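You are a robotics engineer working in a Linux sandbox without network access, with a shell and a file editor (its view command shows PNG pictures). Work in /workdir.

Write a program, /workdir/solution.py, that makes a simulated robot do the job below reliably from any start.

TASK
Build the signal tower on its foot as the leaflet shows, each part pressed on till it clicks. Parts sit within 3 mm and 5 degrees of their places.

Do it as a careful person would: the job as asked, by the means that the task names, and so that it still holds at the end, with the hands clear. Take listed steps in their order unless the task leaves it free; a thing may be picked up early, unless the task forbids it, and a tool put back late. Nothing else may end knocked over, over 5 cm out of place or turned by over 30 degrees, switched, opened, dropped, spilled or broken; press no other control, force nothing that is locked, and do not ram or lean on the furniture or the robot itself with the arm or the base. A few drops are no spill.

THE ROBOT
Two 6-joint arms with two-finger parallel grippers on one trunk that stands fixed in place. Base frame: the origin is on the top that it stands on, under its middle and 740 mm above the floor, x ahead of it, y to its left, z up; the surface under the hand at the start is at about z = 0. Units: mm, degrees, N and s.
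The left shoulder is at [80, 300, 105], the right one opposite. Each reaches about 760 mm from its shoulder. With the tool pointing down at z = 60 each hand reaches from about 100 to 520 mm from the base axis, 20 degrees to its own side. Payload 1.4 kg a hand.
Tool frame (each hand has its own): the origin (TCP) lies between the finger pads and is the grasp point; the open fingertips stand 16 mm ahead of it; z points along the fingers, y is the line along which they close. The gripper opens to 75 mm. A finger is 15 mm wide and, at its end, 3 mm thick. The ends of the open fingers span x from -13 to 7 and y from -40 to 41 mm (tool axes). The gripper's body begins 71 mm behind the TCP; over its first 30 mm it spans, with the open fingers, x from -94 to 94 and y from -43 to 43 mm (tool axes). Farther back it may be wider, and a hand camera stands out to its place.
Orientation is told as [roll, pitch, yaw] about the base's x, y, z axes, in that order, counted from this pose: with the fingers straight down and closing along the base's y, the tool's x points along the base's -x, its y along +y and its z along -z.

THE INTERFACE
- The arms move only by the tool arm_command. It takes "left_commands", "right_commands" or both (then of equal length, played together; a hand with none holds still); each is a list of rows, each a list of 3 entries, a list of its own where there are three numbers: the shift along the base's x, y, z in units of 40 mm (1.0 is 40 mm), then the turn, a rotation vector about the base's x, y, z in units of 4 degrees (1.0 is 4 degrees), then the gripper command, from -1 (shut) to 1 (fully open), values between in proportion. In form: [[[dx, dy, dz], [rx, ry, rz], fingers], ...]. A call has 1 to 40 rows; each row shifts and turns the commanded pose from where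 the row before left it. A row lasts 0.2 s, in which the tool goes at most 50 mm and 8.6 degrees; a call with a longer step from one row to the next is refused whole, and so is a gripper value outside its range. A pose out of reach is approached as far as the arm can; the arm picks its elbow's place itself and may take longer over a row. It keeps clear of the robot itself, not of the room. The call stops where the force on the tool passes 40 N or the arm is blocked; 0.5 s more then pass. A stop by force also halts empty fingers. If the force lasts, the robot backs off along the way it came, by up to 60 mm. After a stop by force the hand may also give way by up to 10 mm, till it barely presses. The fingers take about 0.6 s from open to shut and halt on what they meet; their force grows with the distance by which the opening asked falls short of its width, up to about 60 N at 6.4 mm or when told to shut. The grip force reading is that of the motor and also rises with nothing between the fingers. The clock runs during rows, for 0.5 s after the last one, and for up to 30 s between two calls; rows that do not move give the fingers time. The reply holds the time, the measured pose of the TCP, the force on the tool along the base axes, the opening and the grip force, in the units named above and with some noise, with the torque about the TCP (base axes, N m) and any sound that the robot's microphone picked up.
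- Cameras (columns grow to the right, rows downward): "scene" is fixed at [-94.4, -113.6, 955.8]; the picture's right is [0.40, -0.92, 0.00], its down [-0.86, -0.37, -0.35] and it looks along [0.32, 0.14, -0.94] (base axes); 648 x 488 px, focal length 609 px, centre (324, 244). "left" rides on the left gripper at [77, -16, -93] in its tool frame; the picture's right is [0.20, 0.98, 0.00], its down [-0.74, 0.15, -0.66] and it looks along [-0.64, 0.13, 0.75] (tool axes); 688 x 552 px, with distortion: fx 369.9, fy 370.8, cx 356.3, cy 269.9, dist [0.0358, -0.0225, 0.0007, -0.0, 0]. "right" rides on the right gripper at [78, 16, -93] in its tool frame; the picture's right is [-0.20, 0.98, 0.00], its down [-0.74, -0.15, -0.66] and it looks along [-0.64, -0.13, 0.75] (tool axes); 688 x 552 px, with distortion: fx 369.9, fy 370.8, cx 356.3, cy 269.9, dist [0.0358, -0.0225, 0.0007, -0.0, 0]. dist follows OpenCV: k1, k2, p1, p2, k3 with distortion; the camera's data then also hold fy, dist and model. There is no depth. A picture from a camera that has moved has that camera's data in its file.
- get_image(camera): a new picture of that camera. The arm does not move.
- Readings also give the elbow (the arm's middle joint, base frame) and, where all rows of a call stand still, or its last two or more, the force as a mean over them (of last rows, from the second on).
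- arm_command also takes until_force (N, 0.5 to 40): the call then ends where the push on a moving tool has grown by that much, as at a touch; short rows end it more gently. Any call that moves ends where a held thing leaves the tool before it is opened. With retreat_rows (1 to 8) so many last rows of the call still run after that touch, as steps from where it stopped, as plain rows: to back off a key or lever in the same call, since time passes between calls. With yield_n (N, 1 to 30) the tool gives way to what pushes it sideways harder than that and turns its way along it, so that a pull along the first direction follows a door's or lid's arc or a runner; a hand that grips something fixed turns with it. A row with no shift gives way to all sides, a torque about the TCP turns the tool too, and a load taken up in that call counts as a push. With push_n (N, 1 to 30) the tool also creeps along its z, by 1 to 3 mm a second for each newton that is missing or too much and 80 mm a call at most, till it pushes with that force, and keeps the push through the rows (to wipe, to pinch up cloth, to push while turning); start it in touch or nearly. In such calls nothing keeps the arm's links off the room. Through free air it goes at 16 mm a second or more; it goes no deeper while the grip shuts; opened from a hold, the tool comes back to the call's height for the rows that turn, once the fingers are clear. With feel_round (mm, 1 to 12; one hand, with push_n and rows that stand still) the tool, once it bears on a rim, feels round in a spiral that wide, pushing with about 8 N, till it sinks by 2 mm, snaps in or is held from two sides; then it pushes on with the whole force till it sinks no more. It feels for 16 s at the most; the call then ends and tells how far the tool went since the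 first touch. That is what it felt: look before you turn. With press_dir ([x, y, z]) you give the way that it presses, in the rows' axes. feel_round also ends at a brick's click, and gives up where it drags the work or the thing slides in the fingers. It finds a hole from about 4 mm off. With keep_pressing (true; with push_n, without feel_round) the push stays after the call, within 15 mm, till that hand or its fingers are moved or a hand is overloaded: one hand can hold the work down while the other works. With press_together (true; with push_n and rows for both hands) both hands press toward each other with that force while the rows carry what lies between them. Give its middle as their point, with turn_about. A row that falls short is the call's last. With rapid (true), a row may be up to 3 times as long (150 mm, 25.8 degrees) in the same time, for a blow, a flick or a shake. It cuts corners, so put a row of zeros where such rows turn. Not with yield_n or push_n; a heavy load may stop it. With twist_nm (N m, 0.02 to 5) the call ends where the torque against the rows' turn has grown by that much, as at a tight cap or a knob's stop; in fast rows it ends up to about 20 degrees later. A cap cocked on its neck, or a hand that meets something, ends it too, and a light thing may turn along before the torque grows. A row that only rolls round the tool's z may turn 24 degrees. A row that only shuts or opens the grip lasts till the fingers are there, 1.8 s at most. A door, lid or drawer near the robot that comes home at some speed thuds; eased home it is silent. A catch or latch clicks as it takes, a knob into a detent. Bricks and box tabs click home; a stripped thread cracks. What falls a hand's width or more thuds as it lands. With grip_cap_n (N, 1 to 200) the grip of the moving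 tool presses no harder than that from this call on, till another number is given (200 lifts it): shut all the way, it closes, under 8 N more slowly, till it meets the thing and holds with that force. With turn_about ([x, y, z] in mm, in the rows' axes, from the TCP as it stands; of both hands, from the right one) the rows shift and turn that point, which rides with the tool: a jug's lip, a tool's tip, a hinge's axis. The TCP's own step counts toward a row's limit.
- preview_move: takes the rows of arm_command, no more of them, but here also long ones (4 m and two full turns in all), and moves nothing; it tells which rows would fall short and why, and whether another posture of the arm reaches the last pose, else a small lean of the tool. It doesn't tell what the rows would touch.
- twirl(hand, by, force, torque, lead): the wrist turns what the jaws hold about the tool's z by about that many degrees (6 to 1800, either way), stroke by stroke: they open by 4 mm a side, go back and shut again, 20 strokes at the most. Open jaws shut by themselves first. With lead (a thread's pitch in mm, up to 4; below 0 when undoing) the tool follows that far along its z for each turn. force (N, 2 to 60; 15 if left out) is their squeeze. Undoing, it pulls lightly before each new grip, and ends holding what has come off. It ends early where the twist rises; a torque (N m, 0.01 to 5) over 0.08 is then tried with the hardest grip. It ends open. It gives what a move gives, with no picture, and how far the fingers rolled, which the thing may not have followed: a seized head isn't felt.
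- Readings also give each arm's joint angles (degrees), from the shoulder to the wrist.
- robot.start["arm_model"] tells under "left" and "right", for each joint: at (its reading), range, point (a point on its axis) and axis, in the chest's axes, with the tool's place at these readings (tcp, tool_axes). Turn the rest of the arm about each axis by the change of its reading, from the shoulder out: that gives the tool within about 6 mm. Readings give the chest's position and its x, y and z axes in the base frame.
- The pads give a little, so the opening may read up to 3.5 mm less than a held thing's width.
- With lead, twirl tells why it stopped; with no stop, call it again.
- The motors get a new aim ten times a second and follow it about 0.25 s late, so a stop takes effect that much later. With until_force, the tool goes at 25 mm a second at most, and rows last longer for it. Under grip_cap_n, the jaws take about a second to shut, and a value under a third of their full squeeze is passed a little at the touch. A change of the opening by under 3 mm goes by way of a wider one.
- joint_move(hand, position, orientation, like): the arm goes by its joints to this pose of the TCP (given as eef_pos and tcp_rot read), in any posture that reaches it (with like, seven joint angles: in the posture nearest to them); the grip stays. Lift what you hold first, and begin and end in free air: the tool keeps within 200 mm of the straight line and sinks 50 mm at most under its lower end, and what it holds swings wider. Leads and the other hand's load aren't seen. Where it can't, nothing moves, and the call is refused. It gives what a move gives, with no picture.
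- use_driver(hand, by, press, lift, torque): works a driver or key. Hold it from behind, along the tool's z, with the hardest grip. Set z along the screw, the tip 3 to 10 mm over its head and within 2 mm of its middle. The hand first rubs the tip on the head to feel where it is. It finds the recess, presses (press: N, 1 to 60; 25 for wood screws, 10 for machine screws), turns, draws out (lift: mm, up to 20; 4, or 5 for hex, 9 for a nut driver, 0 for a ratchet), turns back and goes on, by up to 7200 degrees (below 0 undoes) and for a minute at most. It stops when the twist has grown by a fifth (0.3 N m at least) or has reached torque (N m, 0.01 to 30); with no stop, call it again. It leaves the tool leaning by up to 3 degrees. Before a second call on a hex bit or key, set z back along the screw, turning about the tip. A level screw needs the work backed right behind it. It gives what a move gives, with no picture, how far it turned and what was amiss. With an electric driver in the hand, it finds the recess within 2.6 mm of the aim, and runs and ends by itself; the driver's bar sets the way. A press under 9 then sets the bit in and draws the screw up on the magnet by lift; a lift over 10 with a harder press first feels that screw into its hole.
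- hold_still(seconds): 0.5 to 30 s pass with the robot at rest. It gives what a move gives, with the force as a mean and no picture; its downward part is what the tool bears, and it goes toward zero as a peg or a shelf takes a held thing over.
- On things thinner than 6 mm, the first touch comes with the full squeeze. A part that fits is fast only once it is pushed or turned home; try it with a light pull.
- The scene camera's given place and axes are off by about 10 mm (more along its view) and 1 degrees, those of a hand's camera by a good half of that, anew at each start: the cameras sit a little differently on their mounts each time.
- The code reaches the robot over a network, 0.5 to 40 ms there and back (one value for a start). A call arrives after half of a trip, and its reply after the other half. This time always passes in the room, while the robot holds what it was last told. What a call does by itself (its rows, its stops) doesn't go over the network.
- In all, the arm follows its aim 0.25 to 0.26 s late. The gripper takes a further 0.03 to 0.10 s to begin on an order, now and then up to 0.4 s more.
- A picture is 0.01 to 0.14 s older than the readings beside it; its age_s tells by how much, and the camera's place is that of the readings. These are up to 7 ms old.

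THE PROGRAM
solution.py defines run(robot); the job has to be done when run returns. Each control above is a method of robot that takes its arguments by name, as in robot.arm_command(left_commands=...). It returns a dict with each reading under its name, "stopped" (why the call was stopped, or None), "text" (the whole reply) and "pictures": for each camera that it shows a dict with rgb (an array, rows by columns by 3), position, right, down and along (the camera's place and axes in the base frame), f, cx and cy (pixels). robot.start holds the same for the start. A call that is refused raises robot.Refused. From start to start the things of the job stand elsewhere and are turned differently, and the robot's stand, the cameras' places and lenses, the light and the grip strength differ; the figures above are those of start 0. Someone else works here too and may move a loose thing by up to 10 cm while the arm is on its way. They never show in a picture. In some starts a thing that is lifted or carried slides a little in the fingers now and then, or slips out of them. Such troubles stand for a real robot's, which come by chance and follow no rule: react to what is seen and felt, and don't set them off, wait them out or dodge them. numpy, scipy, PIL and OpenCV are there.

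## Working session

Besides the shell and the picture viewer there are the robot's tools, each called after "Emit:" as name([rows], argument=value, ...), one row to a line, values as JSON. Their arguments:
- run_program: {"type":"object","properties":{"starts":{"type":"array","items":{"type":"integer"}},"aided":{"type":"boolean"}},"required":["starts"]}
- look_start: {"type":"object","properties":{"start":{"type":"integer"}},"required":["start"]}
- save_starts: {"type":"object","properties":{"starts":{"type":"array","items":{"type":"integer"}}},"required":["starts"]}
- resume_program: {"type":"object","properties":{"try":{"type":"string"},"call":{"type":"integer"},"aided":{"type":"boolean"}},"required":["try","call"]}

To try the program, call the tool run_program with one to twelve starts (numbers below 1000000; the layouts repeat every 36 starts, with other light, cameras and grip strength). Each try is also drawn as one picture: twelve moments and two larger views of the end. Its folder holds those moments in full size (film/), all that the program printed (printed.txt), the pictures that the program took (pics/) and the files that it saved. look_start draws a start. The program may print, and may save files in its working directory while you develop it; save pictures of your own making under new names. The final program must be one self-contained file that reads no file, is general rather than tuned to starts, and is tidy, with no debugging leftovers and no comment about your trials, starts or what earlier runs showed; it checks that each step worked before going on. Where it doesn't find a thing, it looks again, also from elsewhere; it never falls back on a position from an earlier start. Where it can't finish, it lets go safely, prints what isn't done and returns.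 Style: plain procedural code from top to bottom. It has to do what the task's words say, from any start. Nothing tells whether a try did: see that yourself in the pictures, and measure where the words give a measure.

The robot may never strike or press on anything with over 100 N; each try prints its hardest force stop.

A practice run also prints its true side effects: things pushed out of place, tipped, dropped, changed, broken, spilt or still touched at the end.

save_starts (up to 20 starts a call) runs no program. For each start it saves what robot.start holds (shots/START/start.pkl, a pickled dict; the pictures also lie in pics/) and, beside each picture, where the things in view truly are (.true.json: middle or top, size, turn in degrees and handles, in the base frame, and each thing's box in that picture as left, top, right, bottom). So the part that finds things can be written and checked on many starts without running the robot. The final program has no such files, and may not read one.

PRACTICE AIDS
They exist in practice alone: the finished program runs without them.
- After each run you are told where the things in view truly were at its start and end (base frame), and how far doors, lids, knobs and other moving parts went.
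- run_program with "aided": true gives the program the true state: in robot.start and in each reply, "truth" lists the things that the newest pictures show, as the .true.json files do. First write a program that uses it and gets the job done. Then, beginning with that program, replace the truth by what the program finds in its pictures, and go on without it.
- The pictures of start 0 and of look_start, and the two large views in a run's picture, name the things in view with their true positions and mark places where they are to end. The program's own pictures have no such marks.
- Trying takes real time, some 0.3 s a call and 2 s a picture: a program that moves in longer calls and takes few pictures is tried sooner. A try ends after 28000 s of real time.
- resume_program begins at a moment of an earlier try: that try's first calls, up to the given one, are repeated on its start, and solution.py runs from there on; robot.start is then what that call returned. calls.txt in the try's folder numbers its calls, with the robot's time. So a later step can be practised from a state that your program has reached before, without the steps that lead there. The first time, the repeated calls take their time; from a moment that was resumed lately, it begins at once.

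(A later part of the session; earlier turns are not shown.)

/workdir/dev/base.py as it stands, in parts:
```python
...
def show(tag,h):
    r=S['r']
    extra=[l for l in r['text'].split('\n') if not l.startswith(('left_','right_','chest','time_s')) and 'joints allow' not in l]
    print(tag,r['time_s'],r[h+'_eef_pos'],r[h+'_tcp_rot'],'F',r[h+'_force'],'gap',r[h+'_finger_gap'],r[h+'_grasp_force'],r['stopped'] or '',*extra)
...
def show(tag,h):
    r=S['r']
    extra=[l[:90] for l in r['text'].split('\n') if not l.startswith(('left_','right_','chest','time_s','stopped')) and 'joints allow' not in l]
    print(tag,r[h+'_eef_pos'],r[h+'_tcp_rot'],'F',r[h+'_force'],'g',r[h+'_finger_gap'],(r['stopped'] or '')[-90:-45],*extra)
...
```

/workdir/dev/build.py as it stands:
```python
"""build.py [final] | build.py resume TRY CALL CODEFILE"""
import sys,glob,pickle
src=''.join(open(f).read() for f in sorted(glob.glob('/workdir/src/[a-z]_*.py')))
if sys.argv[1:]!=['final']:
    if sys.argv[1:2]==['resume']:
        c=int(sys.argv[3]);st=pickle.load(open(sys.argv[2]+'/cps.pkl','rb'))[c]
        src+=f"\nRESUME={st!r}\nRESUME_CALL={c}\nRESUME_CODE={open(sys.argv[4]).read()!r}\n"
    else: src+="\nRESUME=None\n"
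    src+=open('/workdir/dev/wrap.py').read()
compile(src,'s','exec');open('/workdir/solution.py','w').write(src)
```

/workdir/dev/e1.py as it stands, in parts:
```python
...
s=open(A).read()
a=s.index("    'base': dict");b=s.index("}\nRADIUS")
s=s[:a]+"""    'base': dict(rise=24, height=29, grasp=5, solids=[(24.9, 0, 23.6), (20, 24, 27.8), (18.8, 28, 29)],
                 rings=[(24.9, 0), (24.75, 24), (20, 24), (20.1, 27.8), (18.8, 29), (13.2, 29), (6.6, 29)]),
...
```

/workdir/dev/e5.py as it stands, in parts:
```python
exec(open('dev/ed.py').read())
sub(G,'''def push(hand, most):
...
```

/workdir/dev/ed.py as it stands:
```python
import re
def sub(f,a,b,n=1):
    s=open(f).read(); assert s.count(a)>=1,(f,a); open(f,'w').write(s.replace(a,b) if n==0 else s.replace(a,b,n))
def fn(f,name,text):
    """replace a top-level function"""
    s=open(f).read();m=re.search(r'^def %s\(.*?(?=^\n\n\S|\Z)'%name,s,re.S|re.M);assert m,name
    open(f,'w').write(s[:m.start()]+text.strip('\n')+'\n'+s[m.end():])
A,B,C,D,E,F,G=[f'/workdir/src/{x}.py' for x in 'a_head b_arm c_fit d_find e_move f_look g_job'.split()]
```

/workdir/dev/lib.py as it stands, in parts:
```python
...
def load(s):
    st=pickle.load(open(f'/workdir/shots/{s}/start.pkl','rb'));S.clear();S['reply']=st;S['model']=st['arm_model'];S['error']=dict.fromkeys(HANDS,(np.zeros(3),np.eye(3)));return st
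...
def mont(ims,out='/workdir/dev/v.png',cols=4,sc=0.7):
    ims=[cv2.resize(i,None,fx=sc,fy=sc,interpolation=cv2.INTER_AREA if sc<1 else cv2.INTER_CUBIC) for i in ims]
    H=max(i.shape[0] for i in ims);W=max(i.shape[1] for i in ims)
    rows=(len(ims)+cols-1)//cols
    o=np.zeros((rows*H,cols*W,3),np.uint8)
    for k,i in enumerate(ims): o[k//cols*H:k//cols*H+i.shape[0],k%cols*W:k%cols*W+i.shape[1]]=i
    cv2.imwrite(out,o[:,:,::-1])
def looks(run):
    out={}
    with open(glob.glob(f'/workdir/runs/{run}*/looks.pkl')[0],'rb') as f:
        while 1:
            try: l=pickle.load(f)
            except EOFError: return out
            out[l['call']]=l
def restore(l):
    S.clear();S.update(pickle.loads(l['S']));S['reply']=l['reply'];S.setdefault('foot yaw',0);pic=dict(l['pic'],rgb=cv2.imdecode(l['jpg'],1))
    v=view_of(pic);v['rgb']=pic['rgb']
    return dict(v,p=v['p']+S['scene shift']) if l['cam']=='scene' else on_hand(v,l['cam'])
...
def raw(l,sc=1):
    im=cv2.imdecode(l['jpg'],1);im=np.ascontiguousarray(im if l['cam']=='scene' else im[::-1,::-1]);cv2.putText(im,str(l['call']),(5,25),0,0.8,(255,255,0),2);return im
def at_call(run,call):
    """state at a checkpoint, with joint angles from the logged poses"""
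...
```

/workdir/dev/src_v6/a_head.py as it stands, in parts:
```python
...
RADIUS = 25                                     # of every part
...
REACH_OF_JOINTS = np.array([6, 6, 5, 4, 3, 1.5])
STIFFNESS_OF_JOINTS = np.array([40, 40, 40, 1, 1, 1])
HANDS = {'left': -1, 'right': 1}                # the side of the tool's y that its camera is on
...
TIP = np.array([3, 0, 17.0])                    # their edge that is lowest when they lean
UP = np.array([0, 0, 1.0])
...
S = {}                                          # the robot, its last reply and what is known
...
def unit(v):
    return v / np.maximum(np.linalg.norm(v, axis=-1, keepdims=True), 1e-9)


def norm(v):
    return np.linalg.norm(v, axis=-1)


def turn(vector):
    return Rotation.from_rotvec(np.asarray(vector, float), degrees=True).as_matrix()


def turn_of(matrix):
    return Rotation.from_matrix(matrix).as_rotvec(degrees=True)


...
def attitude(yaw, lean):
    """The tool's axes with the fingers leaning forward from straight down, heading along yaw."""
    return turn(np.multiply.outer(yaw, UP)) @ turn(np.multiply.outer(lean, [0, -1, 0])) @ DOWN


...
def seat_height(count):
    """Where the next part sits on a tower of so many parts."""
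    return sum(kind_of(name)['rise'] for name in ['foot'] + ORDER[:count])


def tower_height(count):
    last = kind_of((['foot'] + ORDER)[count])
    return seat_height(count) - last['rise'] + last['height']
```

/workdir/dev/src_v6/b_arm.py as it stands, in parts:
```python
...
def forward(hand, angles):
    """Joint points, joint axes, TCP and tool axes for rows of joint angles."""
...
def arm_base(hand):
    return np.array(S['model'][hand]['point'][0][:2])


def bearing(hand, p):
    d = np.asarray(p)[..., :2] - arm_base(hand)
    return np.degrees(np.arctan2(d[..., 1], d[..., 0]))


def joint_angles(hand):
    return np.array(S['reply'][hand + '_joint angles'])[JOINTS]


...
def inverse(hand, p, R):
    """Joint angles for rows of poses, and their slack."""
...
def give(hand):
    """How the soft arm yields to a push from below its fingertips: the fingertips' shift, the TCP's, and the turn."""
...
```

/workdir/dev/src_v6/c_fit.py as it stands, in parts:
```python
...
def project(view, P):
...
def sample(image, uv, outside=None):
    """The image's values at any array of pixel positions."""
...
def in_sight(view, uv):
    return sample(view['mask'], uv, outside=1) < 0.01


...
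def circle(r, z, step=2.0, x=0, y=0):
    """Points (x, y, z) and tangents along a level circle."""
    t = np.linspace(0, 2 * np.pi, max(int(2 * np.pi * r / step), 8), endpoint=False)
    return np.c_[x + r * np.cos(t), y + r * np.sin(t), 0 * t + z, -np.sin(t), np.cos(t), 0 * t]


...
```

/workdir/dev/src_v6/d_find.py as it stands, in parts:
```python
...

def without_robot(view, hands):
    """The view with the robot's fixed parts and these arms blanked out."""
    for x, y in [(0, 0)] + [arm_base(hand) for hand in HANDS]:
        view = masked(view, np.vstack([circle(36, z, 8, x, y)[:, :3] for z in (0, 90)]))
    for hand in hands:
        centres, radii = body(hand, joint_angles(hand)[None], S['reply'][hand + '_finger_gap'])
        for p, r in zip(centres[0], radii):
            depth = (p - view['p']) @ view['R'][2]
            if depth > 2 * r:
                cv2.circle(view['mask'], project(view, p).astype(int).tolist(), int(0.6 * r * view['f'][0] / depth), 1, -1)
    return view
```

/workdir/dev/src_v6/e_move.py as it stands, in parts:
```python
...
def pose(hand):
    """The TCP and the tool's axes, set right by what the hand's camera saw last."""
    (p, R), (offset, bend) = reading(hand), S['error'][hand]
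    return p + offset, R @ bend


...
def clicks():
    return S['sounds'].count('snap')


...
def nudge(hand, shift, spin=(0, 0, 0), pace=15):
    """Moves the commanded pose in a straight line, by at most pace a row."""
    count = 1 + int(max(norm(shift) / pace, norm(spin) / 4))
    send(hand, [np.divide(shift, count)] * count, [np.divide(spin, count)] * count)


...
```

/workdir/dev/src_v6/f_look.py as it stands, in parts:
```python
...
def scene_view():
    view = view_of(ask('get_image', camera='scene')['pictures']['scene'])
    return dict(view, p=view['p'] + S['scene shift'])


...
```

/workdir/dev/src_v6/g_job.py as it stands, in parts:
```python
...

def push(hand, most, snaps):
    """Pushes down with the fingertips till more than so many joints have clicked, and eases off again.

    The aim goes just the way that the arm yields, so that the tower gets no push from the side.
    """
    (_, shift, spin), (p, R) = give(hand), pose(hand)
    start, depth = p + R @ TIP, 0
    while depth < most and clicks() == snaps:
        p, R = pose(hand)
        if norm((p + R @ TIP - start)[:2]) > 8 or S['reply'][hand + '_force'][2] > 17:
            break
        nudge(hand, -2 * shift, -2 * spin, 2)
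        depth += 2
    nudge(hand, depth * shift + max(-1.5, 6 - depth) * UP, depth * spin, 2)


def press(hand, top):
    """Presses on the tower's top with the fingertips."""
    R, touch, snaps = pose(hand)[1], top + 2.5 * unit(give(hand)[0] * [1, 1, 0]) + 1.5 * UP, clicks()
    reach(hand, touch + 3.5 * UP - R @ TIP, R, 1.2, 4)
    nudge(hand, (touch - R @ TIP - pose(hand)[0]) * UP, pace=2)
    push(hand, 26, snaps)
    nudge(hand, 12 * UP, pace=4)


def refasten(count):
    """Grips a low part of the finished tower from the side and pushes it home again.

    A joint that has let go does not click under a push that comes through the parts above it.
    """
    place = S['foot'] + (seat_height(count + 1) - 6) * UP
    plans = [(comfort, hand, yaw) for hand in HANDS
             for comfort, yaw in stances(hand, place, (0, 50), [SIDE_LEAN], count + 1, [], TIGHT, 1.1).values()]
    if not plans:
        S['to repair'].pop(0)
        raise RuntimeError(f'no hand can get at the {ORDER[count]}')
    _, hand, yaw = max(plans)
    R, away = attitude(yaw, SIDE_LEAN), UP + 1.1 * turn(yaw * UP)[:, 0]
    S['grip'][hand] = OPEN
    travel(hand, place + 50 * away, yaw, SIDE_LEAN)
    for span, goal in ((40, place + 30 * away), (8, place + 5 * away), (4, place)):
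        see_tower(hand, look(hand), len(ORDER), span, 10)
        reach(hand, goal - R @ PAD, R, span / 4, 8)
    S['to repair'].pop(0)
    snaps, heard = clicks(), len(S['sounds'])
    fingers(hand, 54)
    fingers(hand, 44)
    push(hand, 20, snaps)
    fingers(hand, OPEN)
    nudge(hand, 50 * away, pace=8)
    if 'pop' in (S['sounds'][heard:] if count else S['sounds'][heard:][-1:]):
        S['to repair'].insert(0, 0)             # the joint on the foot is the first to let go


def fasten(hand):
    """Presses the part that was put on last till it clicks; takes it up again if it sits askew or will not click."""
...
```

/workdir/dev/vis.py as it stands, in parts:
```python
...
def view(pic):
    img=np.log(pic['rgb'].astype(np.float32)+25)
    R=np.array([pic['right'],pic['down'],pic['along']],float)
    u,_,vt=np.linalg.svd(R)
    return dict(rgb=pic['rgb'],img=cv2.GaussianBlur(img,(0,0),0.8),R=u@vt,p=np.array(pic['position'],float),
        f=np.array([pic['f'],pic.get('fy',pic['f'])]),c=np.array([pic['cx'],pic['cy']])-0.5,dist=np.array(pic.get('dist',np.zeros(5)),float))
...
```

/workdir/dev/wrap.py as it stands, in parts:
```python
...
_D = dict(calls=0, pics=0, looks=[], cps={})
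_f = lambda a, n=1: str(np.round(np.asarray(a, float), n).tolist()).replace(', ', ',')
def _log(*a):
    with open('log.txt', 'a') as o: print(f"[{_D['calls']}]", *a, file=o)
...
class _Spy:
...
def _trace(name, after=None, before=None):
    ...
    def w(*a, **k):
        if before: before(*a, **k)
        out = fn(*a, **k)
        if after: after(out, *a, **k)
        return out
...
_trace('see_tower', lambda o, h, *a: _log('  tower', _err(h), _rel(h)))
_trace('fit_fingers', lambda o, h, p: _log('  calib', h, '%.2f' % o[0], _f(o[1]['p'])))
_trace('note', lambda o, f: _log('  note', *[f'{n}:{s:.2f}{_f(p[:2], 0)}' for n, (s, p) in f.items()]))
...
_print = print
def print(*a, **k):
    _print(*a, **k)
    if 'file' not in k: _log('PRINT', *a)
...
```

View /workdir/dev/v.png

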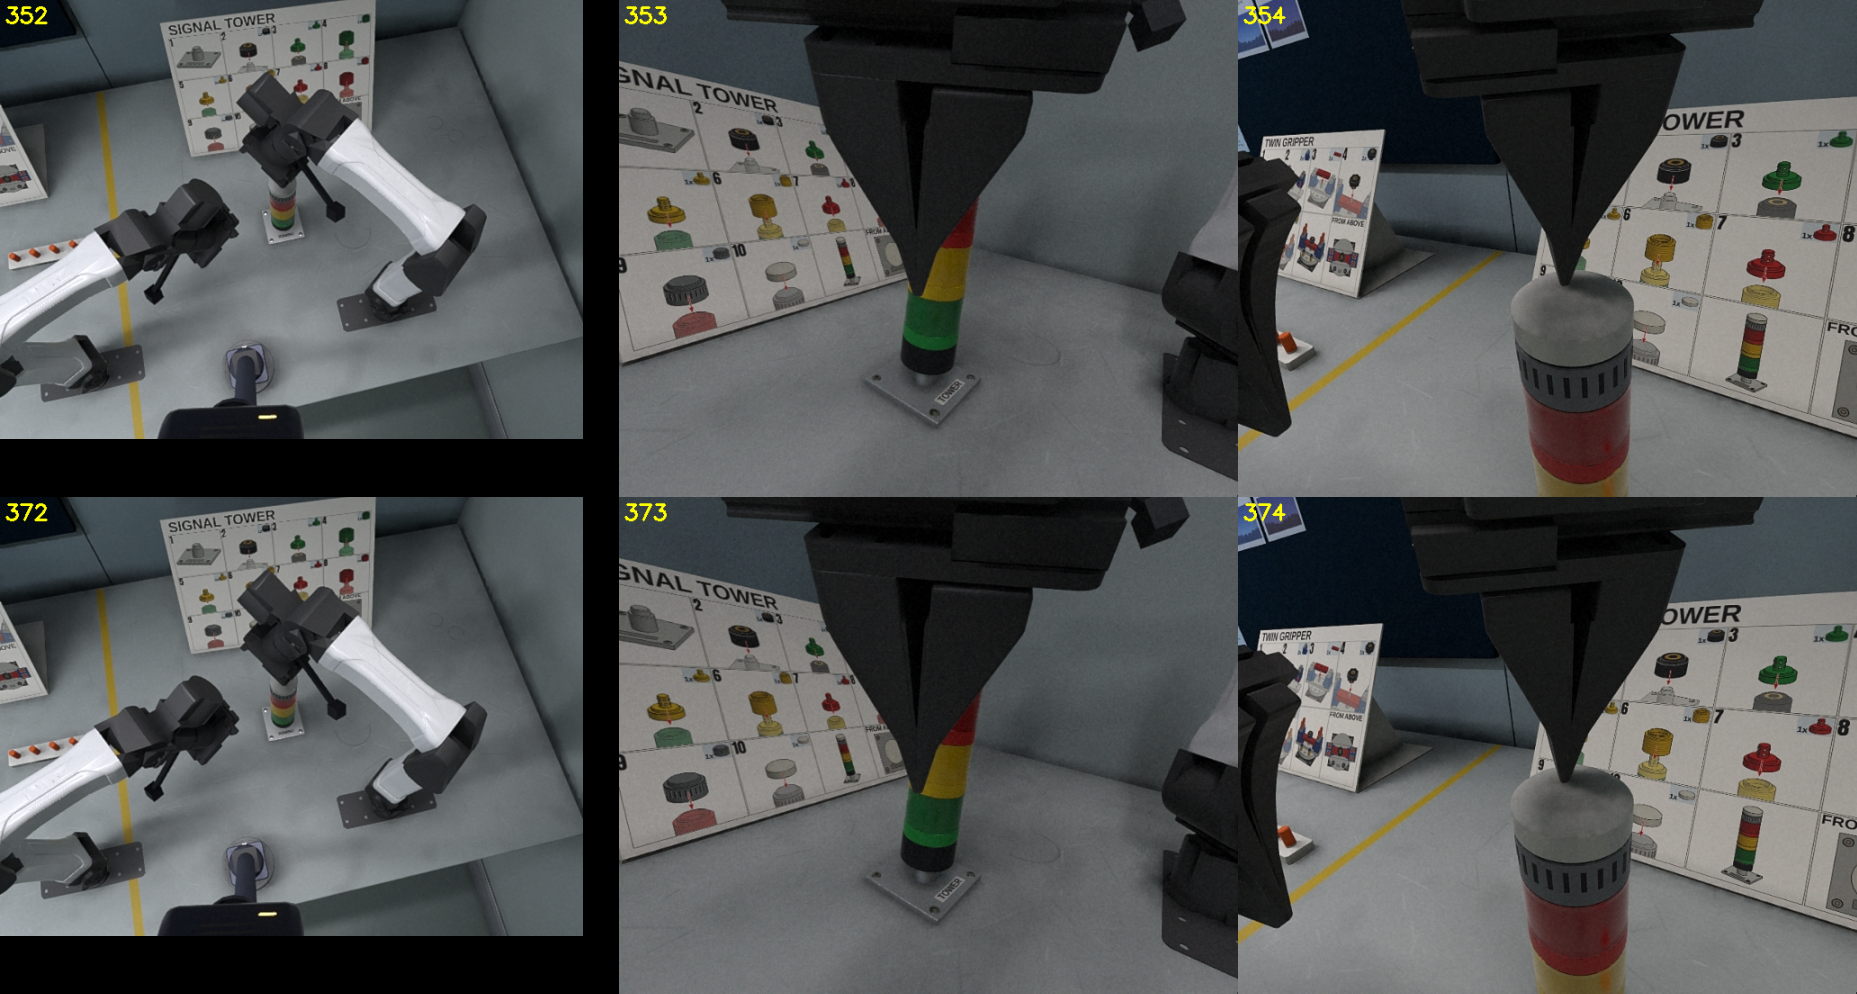

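```bash
cd /workdir && cat > dev/t70.py <<'EOF'
exec(open('/workdir/dev/lib.py').read())
L=looks(sys.argv[1]);ks=sorted(L)
def shift(a,b,box):
    x0,y0,x1,y1=box
    A=cv2.GaussianBlur(a.astype(np.float32),(0,0),1);B=cv2.GaussianBlur(b.astype(np.float32),(0,0),1)
    B*=A[y0:y1,x0:x1].mean()/B[y0:y1,x0:x1].mean()
    d=np.zeros(2)
    gx=np.gradient(A,axis=1)[y0:y1,x0:x1].ravel();gy=np.gradient(A,axis=0)[y0:y1,x0:x1].ravel();J=np.c_[gx,gy]
    for _ in range(15):
        W=cv2.warpAffine(B,np.array([[1,0,d[0]],[0,1,d[1]]]),A.shape[1::-1],flags=cv2.INTER_CUBIC|cv2.WARP_INVERSE_MAP)
        d-=np.linalg.lstsq(J,(W-A)[y0:y1,x0:x1].ravel(),rcond=None)[0]
    return d.round(2)
for cam,boxes in (('scene',[(300,203,332,222),(303,228,332,250),(200,110,260,160)]),('left',[(372,255,405,325),(312,340,378,380),(280,410,400,470),(100,150,200,300)])):
    K=[k for k in ks if L[k]['cam']==cam];ims=[raw(L[k]) for k in K]
    for k,i in zip(K,ims): print(cam,k,*[shift(ims[0],i,b) for b in boxes])
EOF
python3 dev/t70.py 048
```

```text
scene 352 [0. 0.] [0. 0.] [0. 0.]
scene 356 [0.05 0.11] [0.05 0.04] [-0.   -0.02]
scene 360 [0.33 0.08] [0.02 0.04] [ 0.   -0.01]
scene 364 [0.43 0.19] [0.07 0.06] [-0.  0.]
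scene 368 [0.39 0.21] [0.04 0.06] [ 0.02 -0.01]
scene 372 [0.97 0.9 ] [0.15 0.19] [-0.01 -0.01]
scene 376 [1.48 1.07] [0.26 0.36] [0.02 0.01]
scene 380 [-0.28 -0.1 ] [-0.02  0.02] [0.01 0.  ]
left 353 [0. 0.] [0. 0.] [0. 0.] [0. 0.]
left 357 [0.07 0.13] [-0.01 -0.02] [0.01 0.05] [-0.02  0.  ]
left 361 [0.11 0.06] [ 0.   -0.06] [-0.03  0.05] [-0.04  0.04]
left 365 [0.22 0.3 ] [ 0.03 -0.01] [-0.02  0.08] [-0.07  0.08]
left 369 [0.24 0.17] [ 0.02 -0.1 ] [-0.02  0.12] [-0.08  0.06]
left 373 [1.09 0.69] [0.26 0.05] [-0.01  0.21] [-0.11  0.09]
left 377 [2.2  0.48] [ 0.7  -0.11] [-0.03  0.17] [-0.1   0.08]
left 381 [-0.06  0.45] [-0.06  0.13] [-0.09  0.2 ] [-0.17  0.08]
```

```bash
cd /workdir && cat > dev/t71.py <<'EOF'
exec(open('/workdir/dev/lib.py').read())
st=load(0);print(S['model']['right']['range'])
for x,y in ((180,-30),(230,-130),(230,-30),(280,-130),(280,-30),(280,70),(230,70),(180,70),(180,-130)):
  for hand in HANDS:
    foot=np.array([x,y,0.]);out=[]
    for lean in (5,10,15,20,25,30,35):
        R=attitude(bearing(hand,foot),lean);a,s=inverse(hand,(foot+226*UP-R@TIP)[None],R[None])
        pts,ax,p,Rr=(v[0] for v in forward(hand,a));lev=p+Rr@TIP-pts[3]
        out.append(f"{lean}:{s[0]:.0f}/{np.degrees(np.arcsin(lev[:2]@unit(foot[:2]-arm_base(hand))/norm(lev))):.0f}")
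    print(x,y,hand,round(norm(foot[:2]-arm_base(hand))),*out,norm(lev).round())
print((pts-p)@Rr)
import collections
print(collections.Counter(tuple(np.round(np.array(pickle.load(open(r,'rb')).popitem()[1] and pickle.loads(pickle.load(open(r,'rb')).popitem()[1])['foot'][:2]),-1)) for r in glob.glob('runs/04[27]*/cps.pkl')))
EOF
python3 dev/t71.py
```

```text
[[-148.0, 173.0], [-88.0, 118.0], [0.0, 0.0], [2.0, 175.0], [-88.0, 88.0], [2.0, 178.0], [-118.0, 118.0]]
180 -30 left 351 5:-99/-5 10:-16/-0 15:-6/5 20:2/10 25:10/15 30:18/20 35:25/25 262.0
180 -30 right 295 5:-15/-5 10:-8/-0 15:-2/5 20:5/10 25:11/15 30:17/20 35:23/25 262.0
230 -130 left 462 5:-99/-2 10:-99/2 15:-99/7 20:-99/11 25:-99/15 30:-4/20 35:16/25 262.0
230 -130 right 240 5:-11/-5 10:-6/-0 15:-1/5 20:4/10 25:9/15 30:14/20 35:19/25 262.0
230 -30 left 371 5:-99/-4 10:-99/0 15:-10/5 20:0/10 25:9/15 30:17/20 35:25/25 262.0
230 -30 right 319 5:-18/-5 10:-10/-0 15:-3/5 20:4/10 25:11/15 30:17/20 35:24/25 262.0
280 -130 left 483 5:-99/-1 10:-99/3 15:-99/7 20:-99/12 25:-99/16 30:-99/20 35:4/25 262.0
280 -130 right 278 5:-13/-5 10:-7/-0 15:-1/5 20:5/10 25:10/15 30:16/20 35:22/25 262.0
280 -30 left 397 5:-99/-4 10:-99/1 15:-99/5 20:-4/10 25:7/15 30:16/20 35:24/25 262.0
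280 -30 right 348 5:-99/-5 10:-15/-0 15:-6/5 20:3/10 25:10/15 30:18/20 35:25/25 262.0
280 70 left 318 5:-18/-5 10:-10/-0 15:-3/5 20:4/10 25:11/15 30:17/20 35:24/25 262.0
280 70 right 430 5:-99/-3 10:-99/1 15:-99/6 20:-99/10 25:-1/15 30:12/20 35:22/25 262.0
230 70 left 286 5:-14/-5 10:-7/-0 15:-1/5 20:5/10 25:11/15 30:16/20 35:22/25 262.0
230 70 right 407 5:-99/-4 10:-99/1 15:-99/6 20:-8/10 25:5/15 30:15/20 35:24/25 262.0
180 70 left 259 5:-12/-5 10:-6/-0 15:-1/5 20:4/10 25:10/15 30:15/20 35:20/25 262.0
180 70 right 389 5:-99/-4 10:-99/0 15:-20/5 20:-2/10 25:7/15 30:16/20 35:24/25 262.0
180 -130 left 446 5:-99/-3 10:-99/2 15:-99/6 20:-99/11 25:-99/15 30:8/20 35:21/25 262.0
180 -130 right 208 5:-11/-5 10:-7/-0 15:-2/5 20:2/10 25:6/15 30:11/20 35:15/25 262.0
[[ 2.66325644e+02 -1.06279004e-04  3.02727748e+01]
 [ 2.26481429e+02  2.64151453e-02  8.24007238e+00]
 [ 2.07815069e+02 -1.19285672e-02 -2.55173162e+02]
 [-4.39619907e+01  6.22148537e-02 -2.40297748e+02]
 [-8.35443027e+01  2.12332506e-02 -1.66388200e+02]
 [-4.40342000e+01 -6.10000000e-03 -1.30996100e+02]]
Counter({(np.float64(280.0), np.float64(-130.0)): 3, (np.float64(280.0), np.float64(-40.0)): 2, (np.float64(280.0), np.float64(-30.0)): 2, (np.float64(290.0), np.float64(-120.0)): 2, (np.float64(230.0), np.float64(-30.0)): 2, (np.float64(180.0), np.float64(-20.0)): 2, (np.float64(280.0), np.float64(-140.0)): 2, (np.float64(280.0), np.float64(90.0)): 1, (np.float64(230.0), np.float64(-80.0)): 1, (np.float64(240.0), np.float64(-30.0)): 1, (np.float64(280.0), np.float64(-80.0)): 1, (np.float64(230.0), np.float64(120.0)): 1, (np.float64(290.0), np.float64(-30.0)): 1, (np.float64(230.0), np.float64(-130.0)): 1, (np.float64(270.0), np.float64(90.0)): 1, (np.float64(280.0), np.float64(70.0)): 1})
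```

```bash
cd /workdir && cat > dev/t72.py <<'EOF'
exec(open('/workdir/dev/lib.py').read())
import re
for r in sorted(glob.glob('runs/04[27]_*')):
    lines=open(r+'/log.txt').read().split('\n')
    k=[i for i,l in enumerate(lines) if ' PRESS ' in l and json.loads(l.split()[3])[2]>218]
    if not k: continue
    k=k[0];hand=lines[k].split()[2];call=int(lines[k].split()[0][1:-1])
    at_call(r[5:],call)
    p,R=pose(hand);b=bearing(hand,S['foot']);H=turn(b*UP)
    off,bend=S['error'][hand];w=R@turn_of(bend)
    txt=' '.join(lines[k:k+22]).split('STEP')[0]
    yaw=np.degrees(np.arctan2(R[1,2],R[0,2]))
    print(r[5:],hand[0],'swing %4.0f'%(yaw-b),'lean %2.0f'%np.degrees(np.arccos(-R[2,2])),'off',(off@H).round(1),'bend',(w@H).round(1),'bend x lever',(np.cross(np.radians(w),R@[47,0,257])@H).round(1),'!'*(txt.count('pop')//2))
EOF
python3 dev/t72.py
```

```text
042_start148 r swing    1 lean 29 off [-3.7 -6.4 -5.2] bend [-4.4  1.6  0.5] bend x lever [ -6.8 -18.3  -2.5] 
042_start156 l swing    1 lean 36 off [-3.  -0.7 -4.9] bend [ 0.9 -0.1  0.3] bend x lever [0.3 4.1 0.2] 
042_start180 r swing    0 lean 37 off [3.5 1.2 3. ] bend [-3.  -2.1 -0.7] bend x lever [  8.5 -13.6   4.2] 
042_start200 r swing   -0 lean 36 off [-7.3 -2.7 -3.7] bend [ 0.   0.5 -0.1] bend x lever [-2.  -0.2 -1. ] !
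042_start202 r swing    1 lean 24 off [ 3.6  1.1 -1.4] bend [-0.5  0.4 -0.2] bend x lever [-1.6 -2.3 -0.4] 
042_start203 r swing    0 lean 25 off [-2.1 -4.9 -2.3] bend [-3.7  0.4  0.7] bend x lever [ -1.9 -15.7  -0.5] 
042_start205 l swing    1 lean 35 off [-2.2  1.  -8.1] bend [-1.   1.3 -0.1] bend x lever [-5.4 -4.5 -2.5] 
042_start206 r swing   -0 lean 25 off [-5.2 -7.4  1.5] bend [-3.6 -1.   2.1] bend x lever [  4.6 -13.4   1.3] 
042_start214 l swing    1 lean 25 off [-8.2  1.5 -3.4] bend [-0.5  0.8  1.6] bend x lever [-3.4 -0.3 -0.9] !!
042_start215 l swing  -21 lean 30 off [-7.4  6.  -1.7] bend [-0.2  0.1  0.5] bend x lever [-0.2 -0.  -0.1] 
047_start219 r swing   -1 lean 37 off [-9.6 -6.5 -6.5] bend [-1.   2.1  0.1] bend x lever [-8.6 -4.  -4.2] !!!
047_start225 r swing    0 lean 26 off [-3.5 -2.1 -2.5] bend [-2.5 -0.1 -0.2] bend x lever [  0.3 -11.2   0.1] !
047_start227 r swing   -1 lean 31 off [-8.7 -2.5 -6.2] bend [1.8 1.4 0.2] bend x lever [-5.9  8.  -2.3] !
047_start230 l swing    0 lean 31 off [-9.4 -1.8 -6.6] bend [-0.9  0.8  1.3] bend x lever [-3.6 -1.8 -1.4] !!!
047_start231 r swing    0 lean 36 off [-1.1 -5.4 -9.8] bend [-4.   2.4 -0.7] bend x lever [ -9.8 -17.6  -4.8] !!!
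047_start232 l swing    0 lean 35 off [-1.2  2.1 -9.6] bend [2.3 1.7 0.4] bend x lever [-6.9 10.1 -3.2] !
047_start234 r swing   -1 lean 31 off [-7.7 -5.3 -9.3] bend [-0.3  2.6  0.7] bend x lever [-10.9  -0.   -4.1] !
047_start235 l swing    0 lean 36 off [ -7.8  12.7 -14.7] bend [-1.4  4.2 -0.1] bend x lever [-17.1  -6.1  -8.1] !
047_start237 r swing   -1 lean 37 off [-0.7 -0.1 -1.1] bend [-0.9 -0.2 -0.3] bend x lever [ 0.9 -4.1  0.5] 
047_start240 r swing    0 lean 36 off [ -0.1  -6.2 -18.9] bend [-0.8  5.3 -2. ] bend x lever [-21.8  -7.1 -10.6] !
047_start247 r swing    0 lean 37 off [ 3.2 -4.5 -6.4] bend [-0.8  1.7 -0.3] bend x lever [-7.1 -3.8 -3.5] 
047_start249 r swing    0 lean 36 off [-2.8 -4.  -4.2] bend [-1.3  0.7 -0.5] bend x lever [-2.9 -6.4 -1.4] !
```

```bash
cd /workdir && cat > dev/t73.py <<'EOF'
exec(open('/workdir/dev/lib.py').read())
def sway(before, now, count, show=None):
    eye = unit((before['p'] - S['foot']) * [1, 1, 0])
    P = np.vstack([circle(RADIUS + 2, z, 1)[:, :3] for z in range(seat_height(1), seat_height(count))])
    P = P[P @ eye > -6] + S['foot']
    uv = project(before, P)
    P, uv = P[in_sight(before, uv)], uv[in_sight(before, uv)]
    moves = [project(before, P + np.outer((P[:, 2] - 26) / (tower_height(count + 1) - 26), e)) - uv for e in np.eye(3)[:2] / 2]
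    J = np.transpose([(sample(before['image'], uv - m) - sample(before['image'], uv + m)).ravel() for m in moves])
    change = now['image'] - before['image']
    y = sample(change - np.median(change, (0, 1)), uv).ravel()
    if show is not None: show.append(uv)
    return np.linalg.solve(J.T @ J + 0.5 * np.eye(2), J.T @ y), np.sqrt(np.linalg.eigvalsh(J.T@J)),y.std()
L=looks(sys.argv[1]);K=[k for k in sorted(L) if L[k]['cam']=='scene']
v0=without_robot(restore(L[K[0]]),HANDS);U=[]
for k in K[1:]:
    s,e,n=sway(v0,restore(L[k]),8,U);H=turn(bearing('right',S['foot'])*UP)[:2,:2];print(k,(s@H).round(2),e.round(1),round(n,3))
im=v0['rgb'].copy();c=U[0].mean(0).round().astype(int);im2=im.copy()
im2[v0['mask']>0]=(255,0,255)
for u in U[0].round().astype(int): im2[u[1],u[0]]=im2[u[1],u[0]]//2+[0,100,120]
mont([i[c[1]-60:c[1]+60,c[0]-60:c[0]+60] for i in (im,im2)],cols=2,sc=5)
EOF
python3 dev/t73.py 048
```

```text
356 [-0.24 -0.05] [3.5 5.8] 0.018
360 [-0.52 -0.15] [3.5 5.8] 0.024
364 [-0.82 -0.15] [3.5 5.8] 0.032
368 [-0.72 -0.03] [3.5 5.8] 0.03
372 [-2.    0.25] [3.5 5.8] 0.063
376 [-2.5   0.06] [3.5 5.8] 0.092
380 [-0.2  0.2] [3.5 5.8] 0.015
```

View /workdir/dev/v.png

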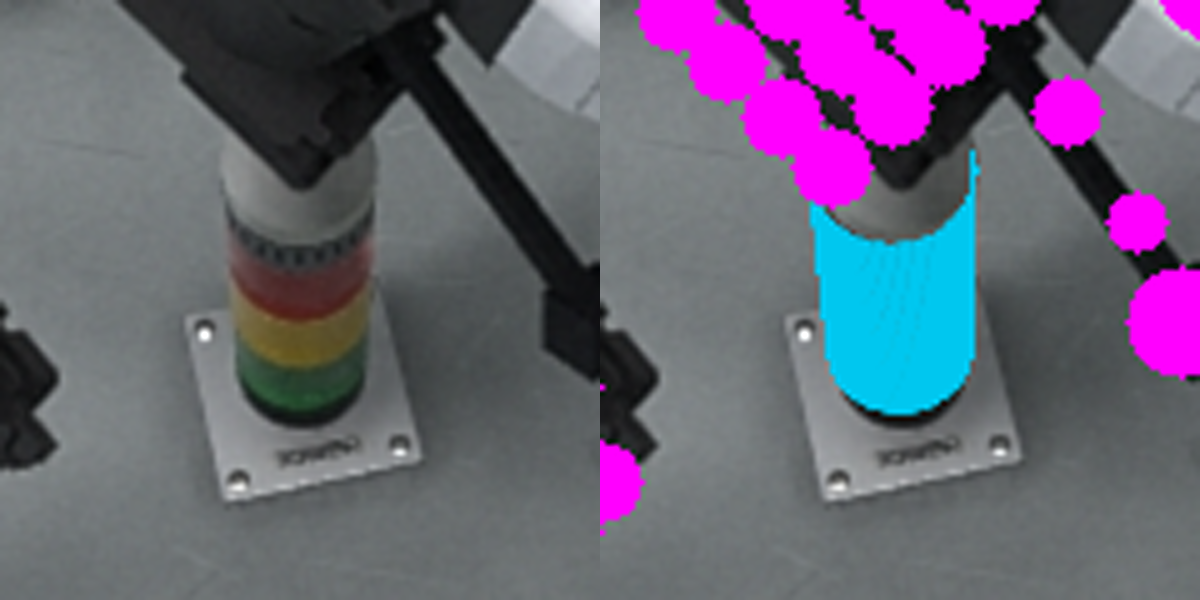

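```bash
cd /workdir && cat > /tmp/e.py <<'EOF'
exec(open('dev/ed.py').read())
sub(A,"STIFFNESS_OF_JOINTS = np.array([40, 40, 40, 1, 1, 1])","STIFFNESS_OF_JOINTS = 9000 * np.array([40, 40, 40, 1, 1, 1])        # N mm / rad")
fn(B,'give','''def give(hand, force):
    """How far the soft arm's aim has to shift and turn for the fingertips to push with a force."""
    points, axes, p, R = (a[0] for a in forward(hand, joint_angles(hand)[None]))
    steps = np.cross(axes, p + R @ TIP - points) @ force / STIFFNESS_OF_JOINTS
    return steps @ np.cross(axes, p - points), np.degrees(steps @ axes)
''')
sub(D,"def without_robot(view, hands):","def without_robot(view, hands, girth=0.6):")
sub(D,"""                cv2.circle(view['mask'], project(view, p).astype(int).tolist(), int(0.6 * r * view['f'][0] / depth), 1, -1)""",
"""                radius = int(girth * r * view['f'][0] / depth)
                cv2.circle(view['mask'], project(view, p).astype(int).tolist(), radius, 1, -1)""")
open(F,'a').write('''

def sway(before):
    """How far the tower's top has bent aside since a picture of the scene camera; zero where too little shows."""
    top, bottom = seat_height(S['built']), seat_height(0)
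    P = np.vstack([circle(RADIUS + 2, z, 1)[:, :3] for z in range(bottom, max(seat_height(S['built'] - 1), 30))])
    P = P[P @ unit((before['p'] - S['foot']) * [1, 1, 0]) > -6] + S['foot']
    P = P[in_sight(before, project(before, P))]
    if len(P) < 500:
        return np.zeros(3)
    uv, lever = project(before, P), (P[:, 2:] - bottom) / (top - bottom)
    moves = [project(before, P + lever * direction / 2) - uv for direction in np.eye(3)[:2]]
    J = np.array([(sample(before['image'], uv - move) - sample(before['image'], uv + move)).ravel() for move in moves])
    change = scene_view()['image'] - before['image']
    change = sample(change - np.median(change, (0, 1)), uv).ravel()
    return np.r_[np.linalg.solve(J @ J.T + 0.5 * np.eye(2), J @ change), 0]
''')
fn(G,'push','''def push(hand, most, snaps):
    """Pushes down with the fingertips, a newton at a time, till more than so many joints have clicked; then eases off.

    A push from the side would open the joints below, so it is steered against the tower's sway.
    """
    before, (p, R) = without_robot(scene_view(), HANDS, 1.1), pose(hand)
    start, aside, shift, spin = p + R @ TIP, np.zeros(3), np.zeros(3), np.zeros(3)
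    for _ in range(most):
        p, R = pose(hand)
        if clicks() > snaps or norm((p + R @ TIP - start)[:2]) > 8 or S['reply'][hand + '_force'][2] > 17:
            break
        step, roll = give(hand, aside - UP)
        nudge(hand, step, roll, 2)
        shift, spin = shift + step, spin + roll
        aside = np.clip(-1.5 * sway(before), -0.7, 0.7)
    nudge(hand, max(-1.5, 6 + shift[2]) * UP - shift, -spin, 2)
''')
sub(G,"top + 2.5 * unit(give(hand)[0] * [1, 1, 0]) + 1.5 * UP","top - 2.5 * unit(pose(hand)[1][:, 0] * [1, 1, 0]) + 1.5 * UP")
sub(G,"push(hand, 26, snaps)","push(hand, 16, snaps)")
sub(G,"push(hand, 20, snaps)","push(hand, 12, snaps)")
sub('dev/wrap.py',"_trace('fit_fingers'","_trace('sway', lambda o, *a: (_log('  sway', _f((o @ turn(bearing(S['hand'], S['foot']) * UP))[:2], 2)), _D.setdefault('sw', []).append(_f((o @ turn(bearing(S['hand'], S['foot']) * UP))[:2], 2))))\n_trace('fit_fingers'")
EOF
python3 /tmp/e.py; cat > dev/r26.py <<'EOF'
fasten(S['hand'])
_print(*_D.get('sw',[]),S['sounds'][8:])
EOF
for r in runs/047_*; do echo $r $(grep "FASTEN" $r/log.txt | grep -v REF | tail -1 | cut -d' ' -f1); done; python3 dev/build.py resume runs/047_start225 342 dev/r26.py; grep -n "FASTEN" runs/047_start225/log.txt | tail -3
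```

```text
runs/047_start219 [338]
runs/047_start225 [342]
runs/047_start227 [347]
runs/047_start230 [329]
runs/047_start231 [324]
runs/047_start232 [371]
runs/047_start234 [361]
runs/047_start235 [319]
runs/047_start237 [291]
runs/047_start240 [429]
runs/047_start247 [296]
runs/047_start249 [317]
727:[308] FASTEN right
804:[342] FASTEN right
828:[357] REFASTEN 0
```

Emit:
resume_program(try="047_start225", call=342, aided=true)

```text
start 225: the program ran to its end; ended at 407 s after 42 calls; force stops 0; side effects: none; picture: runs/049_start225/film.png
truly, at the start (base frame, mm): black terminal base middle [149.0, 4.0, 15.0], turned 36.0 degrees; green lamp unit middle [293.0, 50.0, 19.0], turned -110.0 degrees; green lens middle [399.0, 150.0, 19.0], turned -166.0 degrees; yellow lamp unit middle [263.0, 209.0, 19.0], turned 149.0 degrees; yellow lens middle [255.0, -479.0, 19.0], turned 158.0 degrees; red lamp unit middle [262.0, -237.0, 19.0], turned 29.0 degrees; red lens middle [318.0, -329.0, 19.0], turned 131.0 degrees; grey buzzer middle [146.0, -209.0, 14.0], turned -79.0 degrees; white top cap middle [202.0, 99.0, 9.0], turned 148.0 degrees; orange finger pin middle [320.0, 305.0, 24.0], turned -90.0 degrees; orange finger pin middle [320.0, 345.0, 24.0], turned -90.0 degrees; orange finger pin middle [320.0, 385.0, 24.0], turned -90.0 degrees; orange finger pin middle [320.0, 425.0, 24.0], turned -90.0 degrees; leaflet middle [567.0, -177.0, 133.0], turned -93.0 degrees; leaflet middle [549.0, 570.0, 133.0], turned -90.0 degrees
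truly, at the end (base frame, mm): black terminal base middle [280.0, -130.0, 41.0], turned -16.0 degrees; green lamp unit middle [280.0, -130.0, 69.0], turned -129.0 degrees; green lens middle [280.0, -130.0, 81.0], turned 139.0 degrees; yellow lamp unit middle [280.0, -130.0, 113.0], turned 95.0 degrees; yellow lens middle [280.0, -130.0, 125.0], turned -124.0 degrees; red lamp unit middle [280.0, -130.0, 158.0], turned 5.0 degrees; red lens middle [280.0, -130.0, 169.0], turned 180.0 degrees; grey buzzer middle [280.0, -130.0, 196.0], turned -73.0 degrees; white top cap middle [280.0, -130.0, 213.0], turned 115.0 degrees; brass air fitting middle [225.0, 362.0, 20.0], turned -90.0 degrees; brass air fitting middle [225.0, 408.0, 20.0], turned -90.0 degrees; orange finger pin middle [320.0, 385.0, 24.0], turned -90.0 degrees; orange finger pin middle [320.0, 345.0, 24.0], turned -90.0 degrees; orange finger pin middle [320.0, 425.0, 24.0], turned -90.0 degrees; orange finger pin middle [320.0, 305.0, 24.0], turned -90.0 degrees; leaflet middle [567.0, -177.0, 133.0], turned -93.0 degrees
[-0.23,0.17] [-0.29,-0.04] [0.1,-0.16] [-0.34,-0.07] [0.48,-0.11] [-0.76,0.06] [0.1,0.29] [-0.28,-0.04] [0.06,-0.05] [0.11,-0.02] [-0.13,0.06] [-0.39,-0.36] [0.25,0.25] [-0.89,-0.33] [0.43,-0.06] [-1.16,0.62] ['snap']
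END built 9 snaps 9 pops 0 calls 384 pics 18 real 57 cpu 2
```

```bash
cd /workdir && python3 dev/build.py resume runs/047_start230 329 dev/r26.py
```

```text
(no output)
```

Emit:
resume_program(try="047_start230", call=329, aided=true)

```text
start 230: the program ran to its end; ended at 406 s after 34 calls; force stops 0; side effects: none; picture: runs/050_start230/film.png
truly, at the start (base frame, mm): black terminal base middle [260.0, -123.0, 15.0], turned 2.0 degrees; green lamp unit middle [155.0, -251.0, 19.0], turned -67.0 degrees; green lens middle [173.0, 250.0, 19.0], turned 112.0 degrees; yellow lamp unit middle [175.0, 110.0, 19.0], turned 43.0 degrees; yellow lens middle [353.0, 35.0, 19.0], turned -136.0 degrees; red lamp unit middle [350.0, -52.0, 19.0], turned -36.0 degrees; red lens middle [245.0, -243.0, 19.0], turned 64.0 degrees; grey buzzer middle [338.0, -223.0, 14.0], turned 132.0 degrees; white top cap middle [116.0, -110.0, 9.0], turned -130.0 degrees; orange finger pin middle [270.0, 445.0, 24.0], turned -90.0 degrees; leaflet middle [522.0, -85.0, 133.0], turned -94.0 degrees; orange finger pin middle [270.0, 485.0, 24.0], turned -90.0 degrees; orange finger pin middle [270.0, 525.0, 24.0], turned -90.0 degrees; brass air fitting middle [175.0, 462.0, 20.0], turned -90.0 degrees; brass air fitting middle [175.0, 508.0, 20.0], turned -90.0 degrees; leaflet middle [499.0, 670.0, 133.0], turned -90.0 degrees
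truly, at the end (base frame, mm): black terminal base middle [230.0, -30.0, 41.0], turned -10.0 degrees; green lamp unit middle [230.0, -30.0, 69.0], turned 8.0 degrees; green lens middle [230.0, -30.0, 81.0], turned 15.0 degrees; yellow lamp unit middle [230.0, -30.0, 113.0], turned 25.0 degrees; yellow lens middle [230.0, -30.0, 125.0], turned -141.0 degrees; red lamp unit middle [230.0, -30.0, 158.0], turned -20.0 degrees; red lens middle [230.0, -30.0, 169.0], turned 134.0 degrees; grey buzzer middle [230.0, -30.0, 196.0], turned 175.0 degrees; white top cap middle [230.0, -30.0, 213.0], turned -95.0 degrees; leaflet middle [522.0, -85.0, 133.0], turned -94.0 degrees
[-0.14,-0.08] [-0.29,-0.12] [0.05,0.07] [0.28,0.16] [-0.61,-0.14] [0.1,0.09] [-0.37,-0.11] [-0.1,0.03] [0.29,0.16] [-0.18,-0.08] [-0.49,-0.05] [0.39,0.06] [-0.7,-0.05] ['snap']
END built 9 snaps 9 pops 0 calls 363 pics 15 real 48 cpu 2
```

```bash
cd /workdir && python3 dev/build.py resume runs/047_start234 361 dev/r26.py
```

```text
(no output)
```

Emit:
resume_program(try="047_start234", call=361, aided=true)

```text
start 234: the program ran to its end; ended at 479 s after 30 calls; force stops 0; side effects: none; picture: runs/051_start234/film.png
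truly, at the start (base frame, mm): black terminal base middle [244.0, 297.0, 15.0], turned 28.0 degrees; green lamp unit middle [-18.0, -177.0, 19.0], turned 78.0 degrees; green lens middle [170.0, 77.0, 19.0], turned 74.0 degrees; yellow lamp unit middle [390.0, 209.0, 19.0], turned 143.0 degrees; yellow lens middle [293.0, 24.0, 19.0], turned 149.0 degrees; red lamp unit middle [88.0, 75.0, 19.0], turned 104.0 degrees; red lens middle [288.0, -196.0, 19.0], turned -24.0 degrees; grey buzzer middle [162.0, -249.0, 14.0], turned 152.0 degrees; white top cap middle [163.0, -143.0, 9.0], turned -23.0 degrees; leaflet middle [454.0, -107.0, 133.0], turned -86.0 degrees; orange finger pin middle [220.0, 485.0, 24.0], turned -90.0 degrees; orange finger pin middle [220.0, 525.0, 24.0], turned -90.0 degrees; brass air fitting middle [125.0, 462.0, 20.0], turned -90.0 degrees; brass air fitting middle [125.0, 508.0, 20.0], turned -90.0 degrees; leaflet middle [449.0, 670.0, 133.0], turned -90.0 degrees
truly, at the end (base frame, mm): black terminal base middle [180.0, -30.0, 41.0], turned -88.0 degrees; green lamp unit middle [180.0, -30.0, 69.0], turned 61.0 degrees; green lens middle [180.0, -30.0, 81.0], turned 83.0 degrees; yellow lamp unit middle [180.0, -30.0, 113.0], turned 72.0 degrees; yellow lens middle [180.0, -30.0, 125.0], turned -140.0 degrees; red lamp unit middle [180.0, -30.0, 158.0], turned 176.0 degrees; red lens middle [180.0, -30.0, 169.0], turned 19.0 degrees; grey buzzer middle [180.0, -30.0, 196.0], turned -42.0 degrees; white top cap middle [180.0, -30.0, 213.0], turned -58.0 degrees; orange finger pin middle [220.0, 405.0, 24.0], turned -90.0 degrees; orange finger pin middle [220.0, 445.0, 24.0], turned -90.0 degrees; orange finger pin middle [220.0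, 485.0, 24.0], turned -90.0 degrees; orange finger pin middle [220.0, 525.0, 24.0], turned -90.0 degrees; brass air fitting middle [125.0, 462.0, 20.0], turned -90.0 degrees; brass air fitting middle [125.0, 508.0, 20.0], turned -90.0 degrees; leaflet middle [454.0, -107.0, 133.0], turned -86.0 degrees
[-0.19,-0.16] [-0.13,0.08] [-0.32,0.04] [-0.04,-0.1] [-0.1,0.08] [-0.05,0.04] [-0.2,-0.25] [-0.14,0.13] [-0.03,0.02] [-0.16,-0.13] [-0.1,-0.03] ['snap']
END built 9 snaps 9 pops 0 calls 391 pics 13 real 50 cpu 2
```

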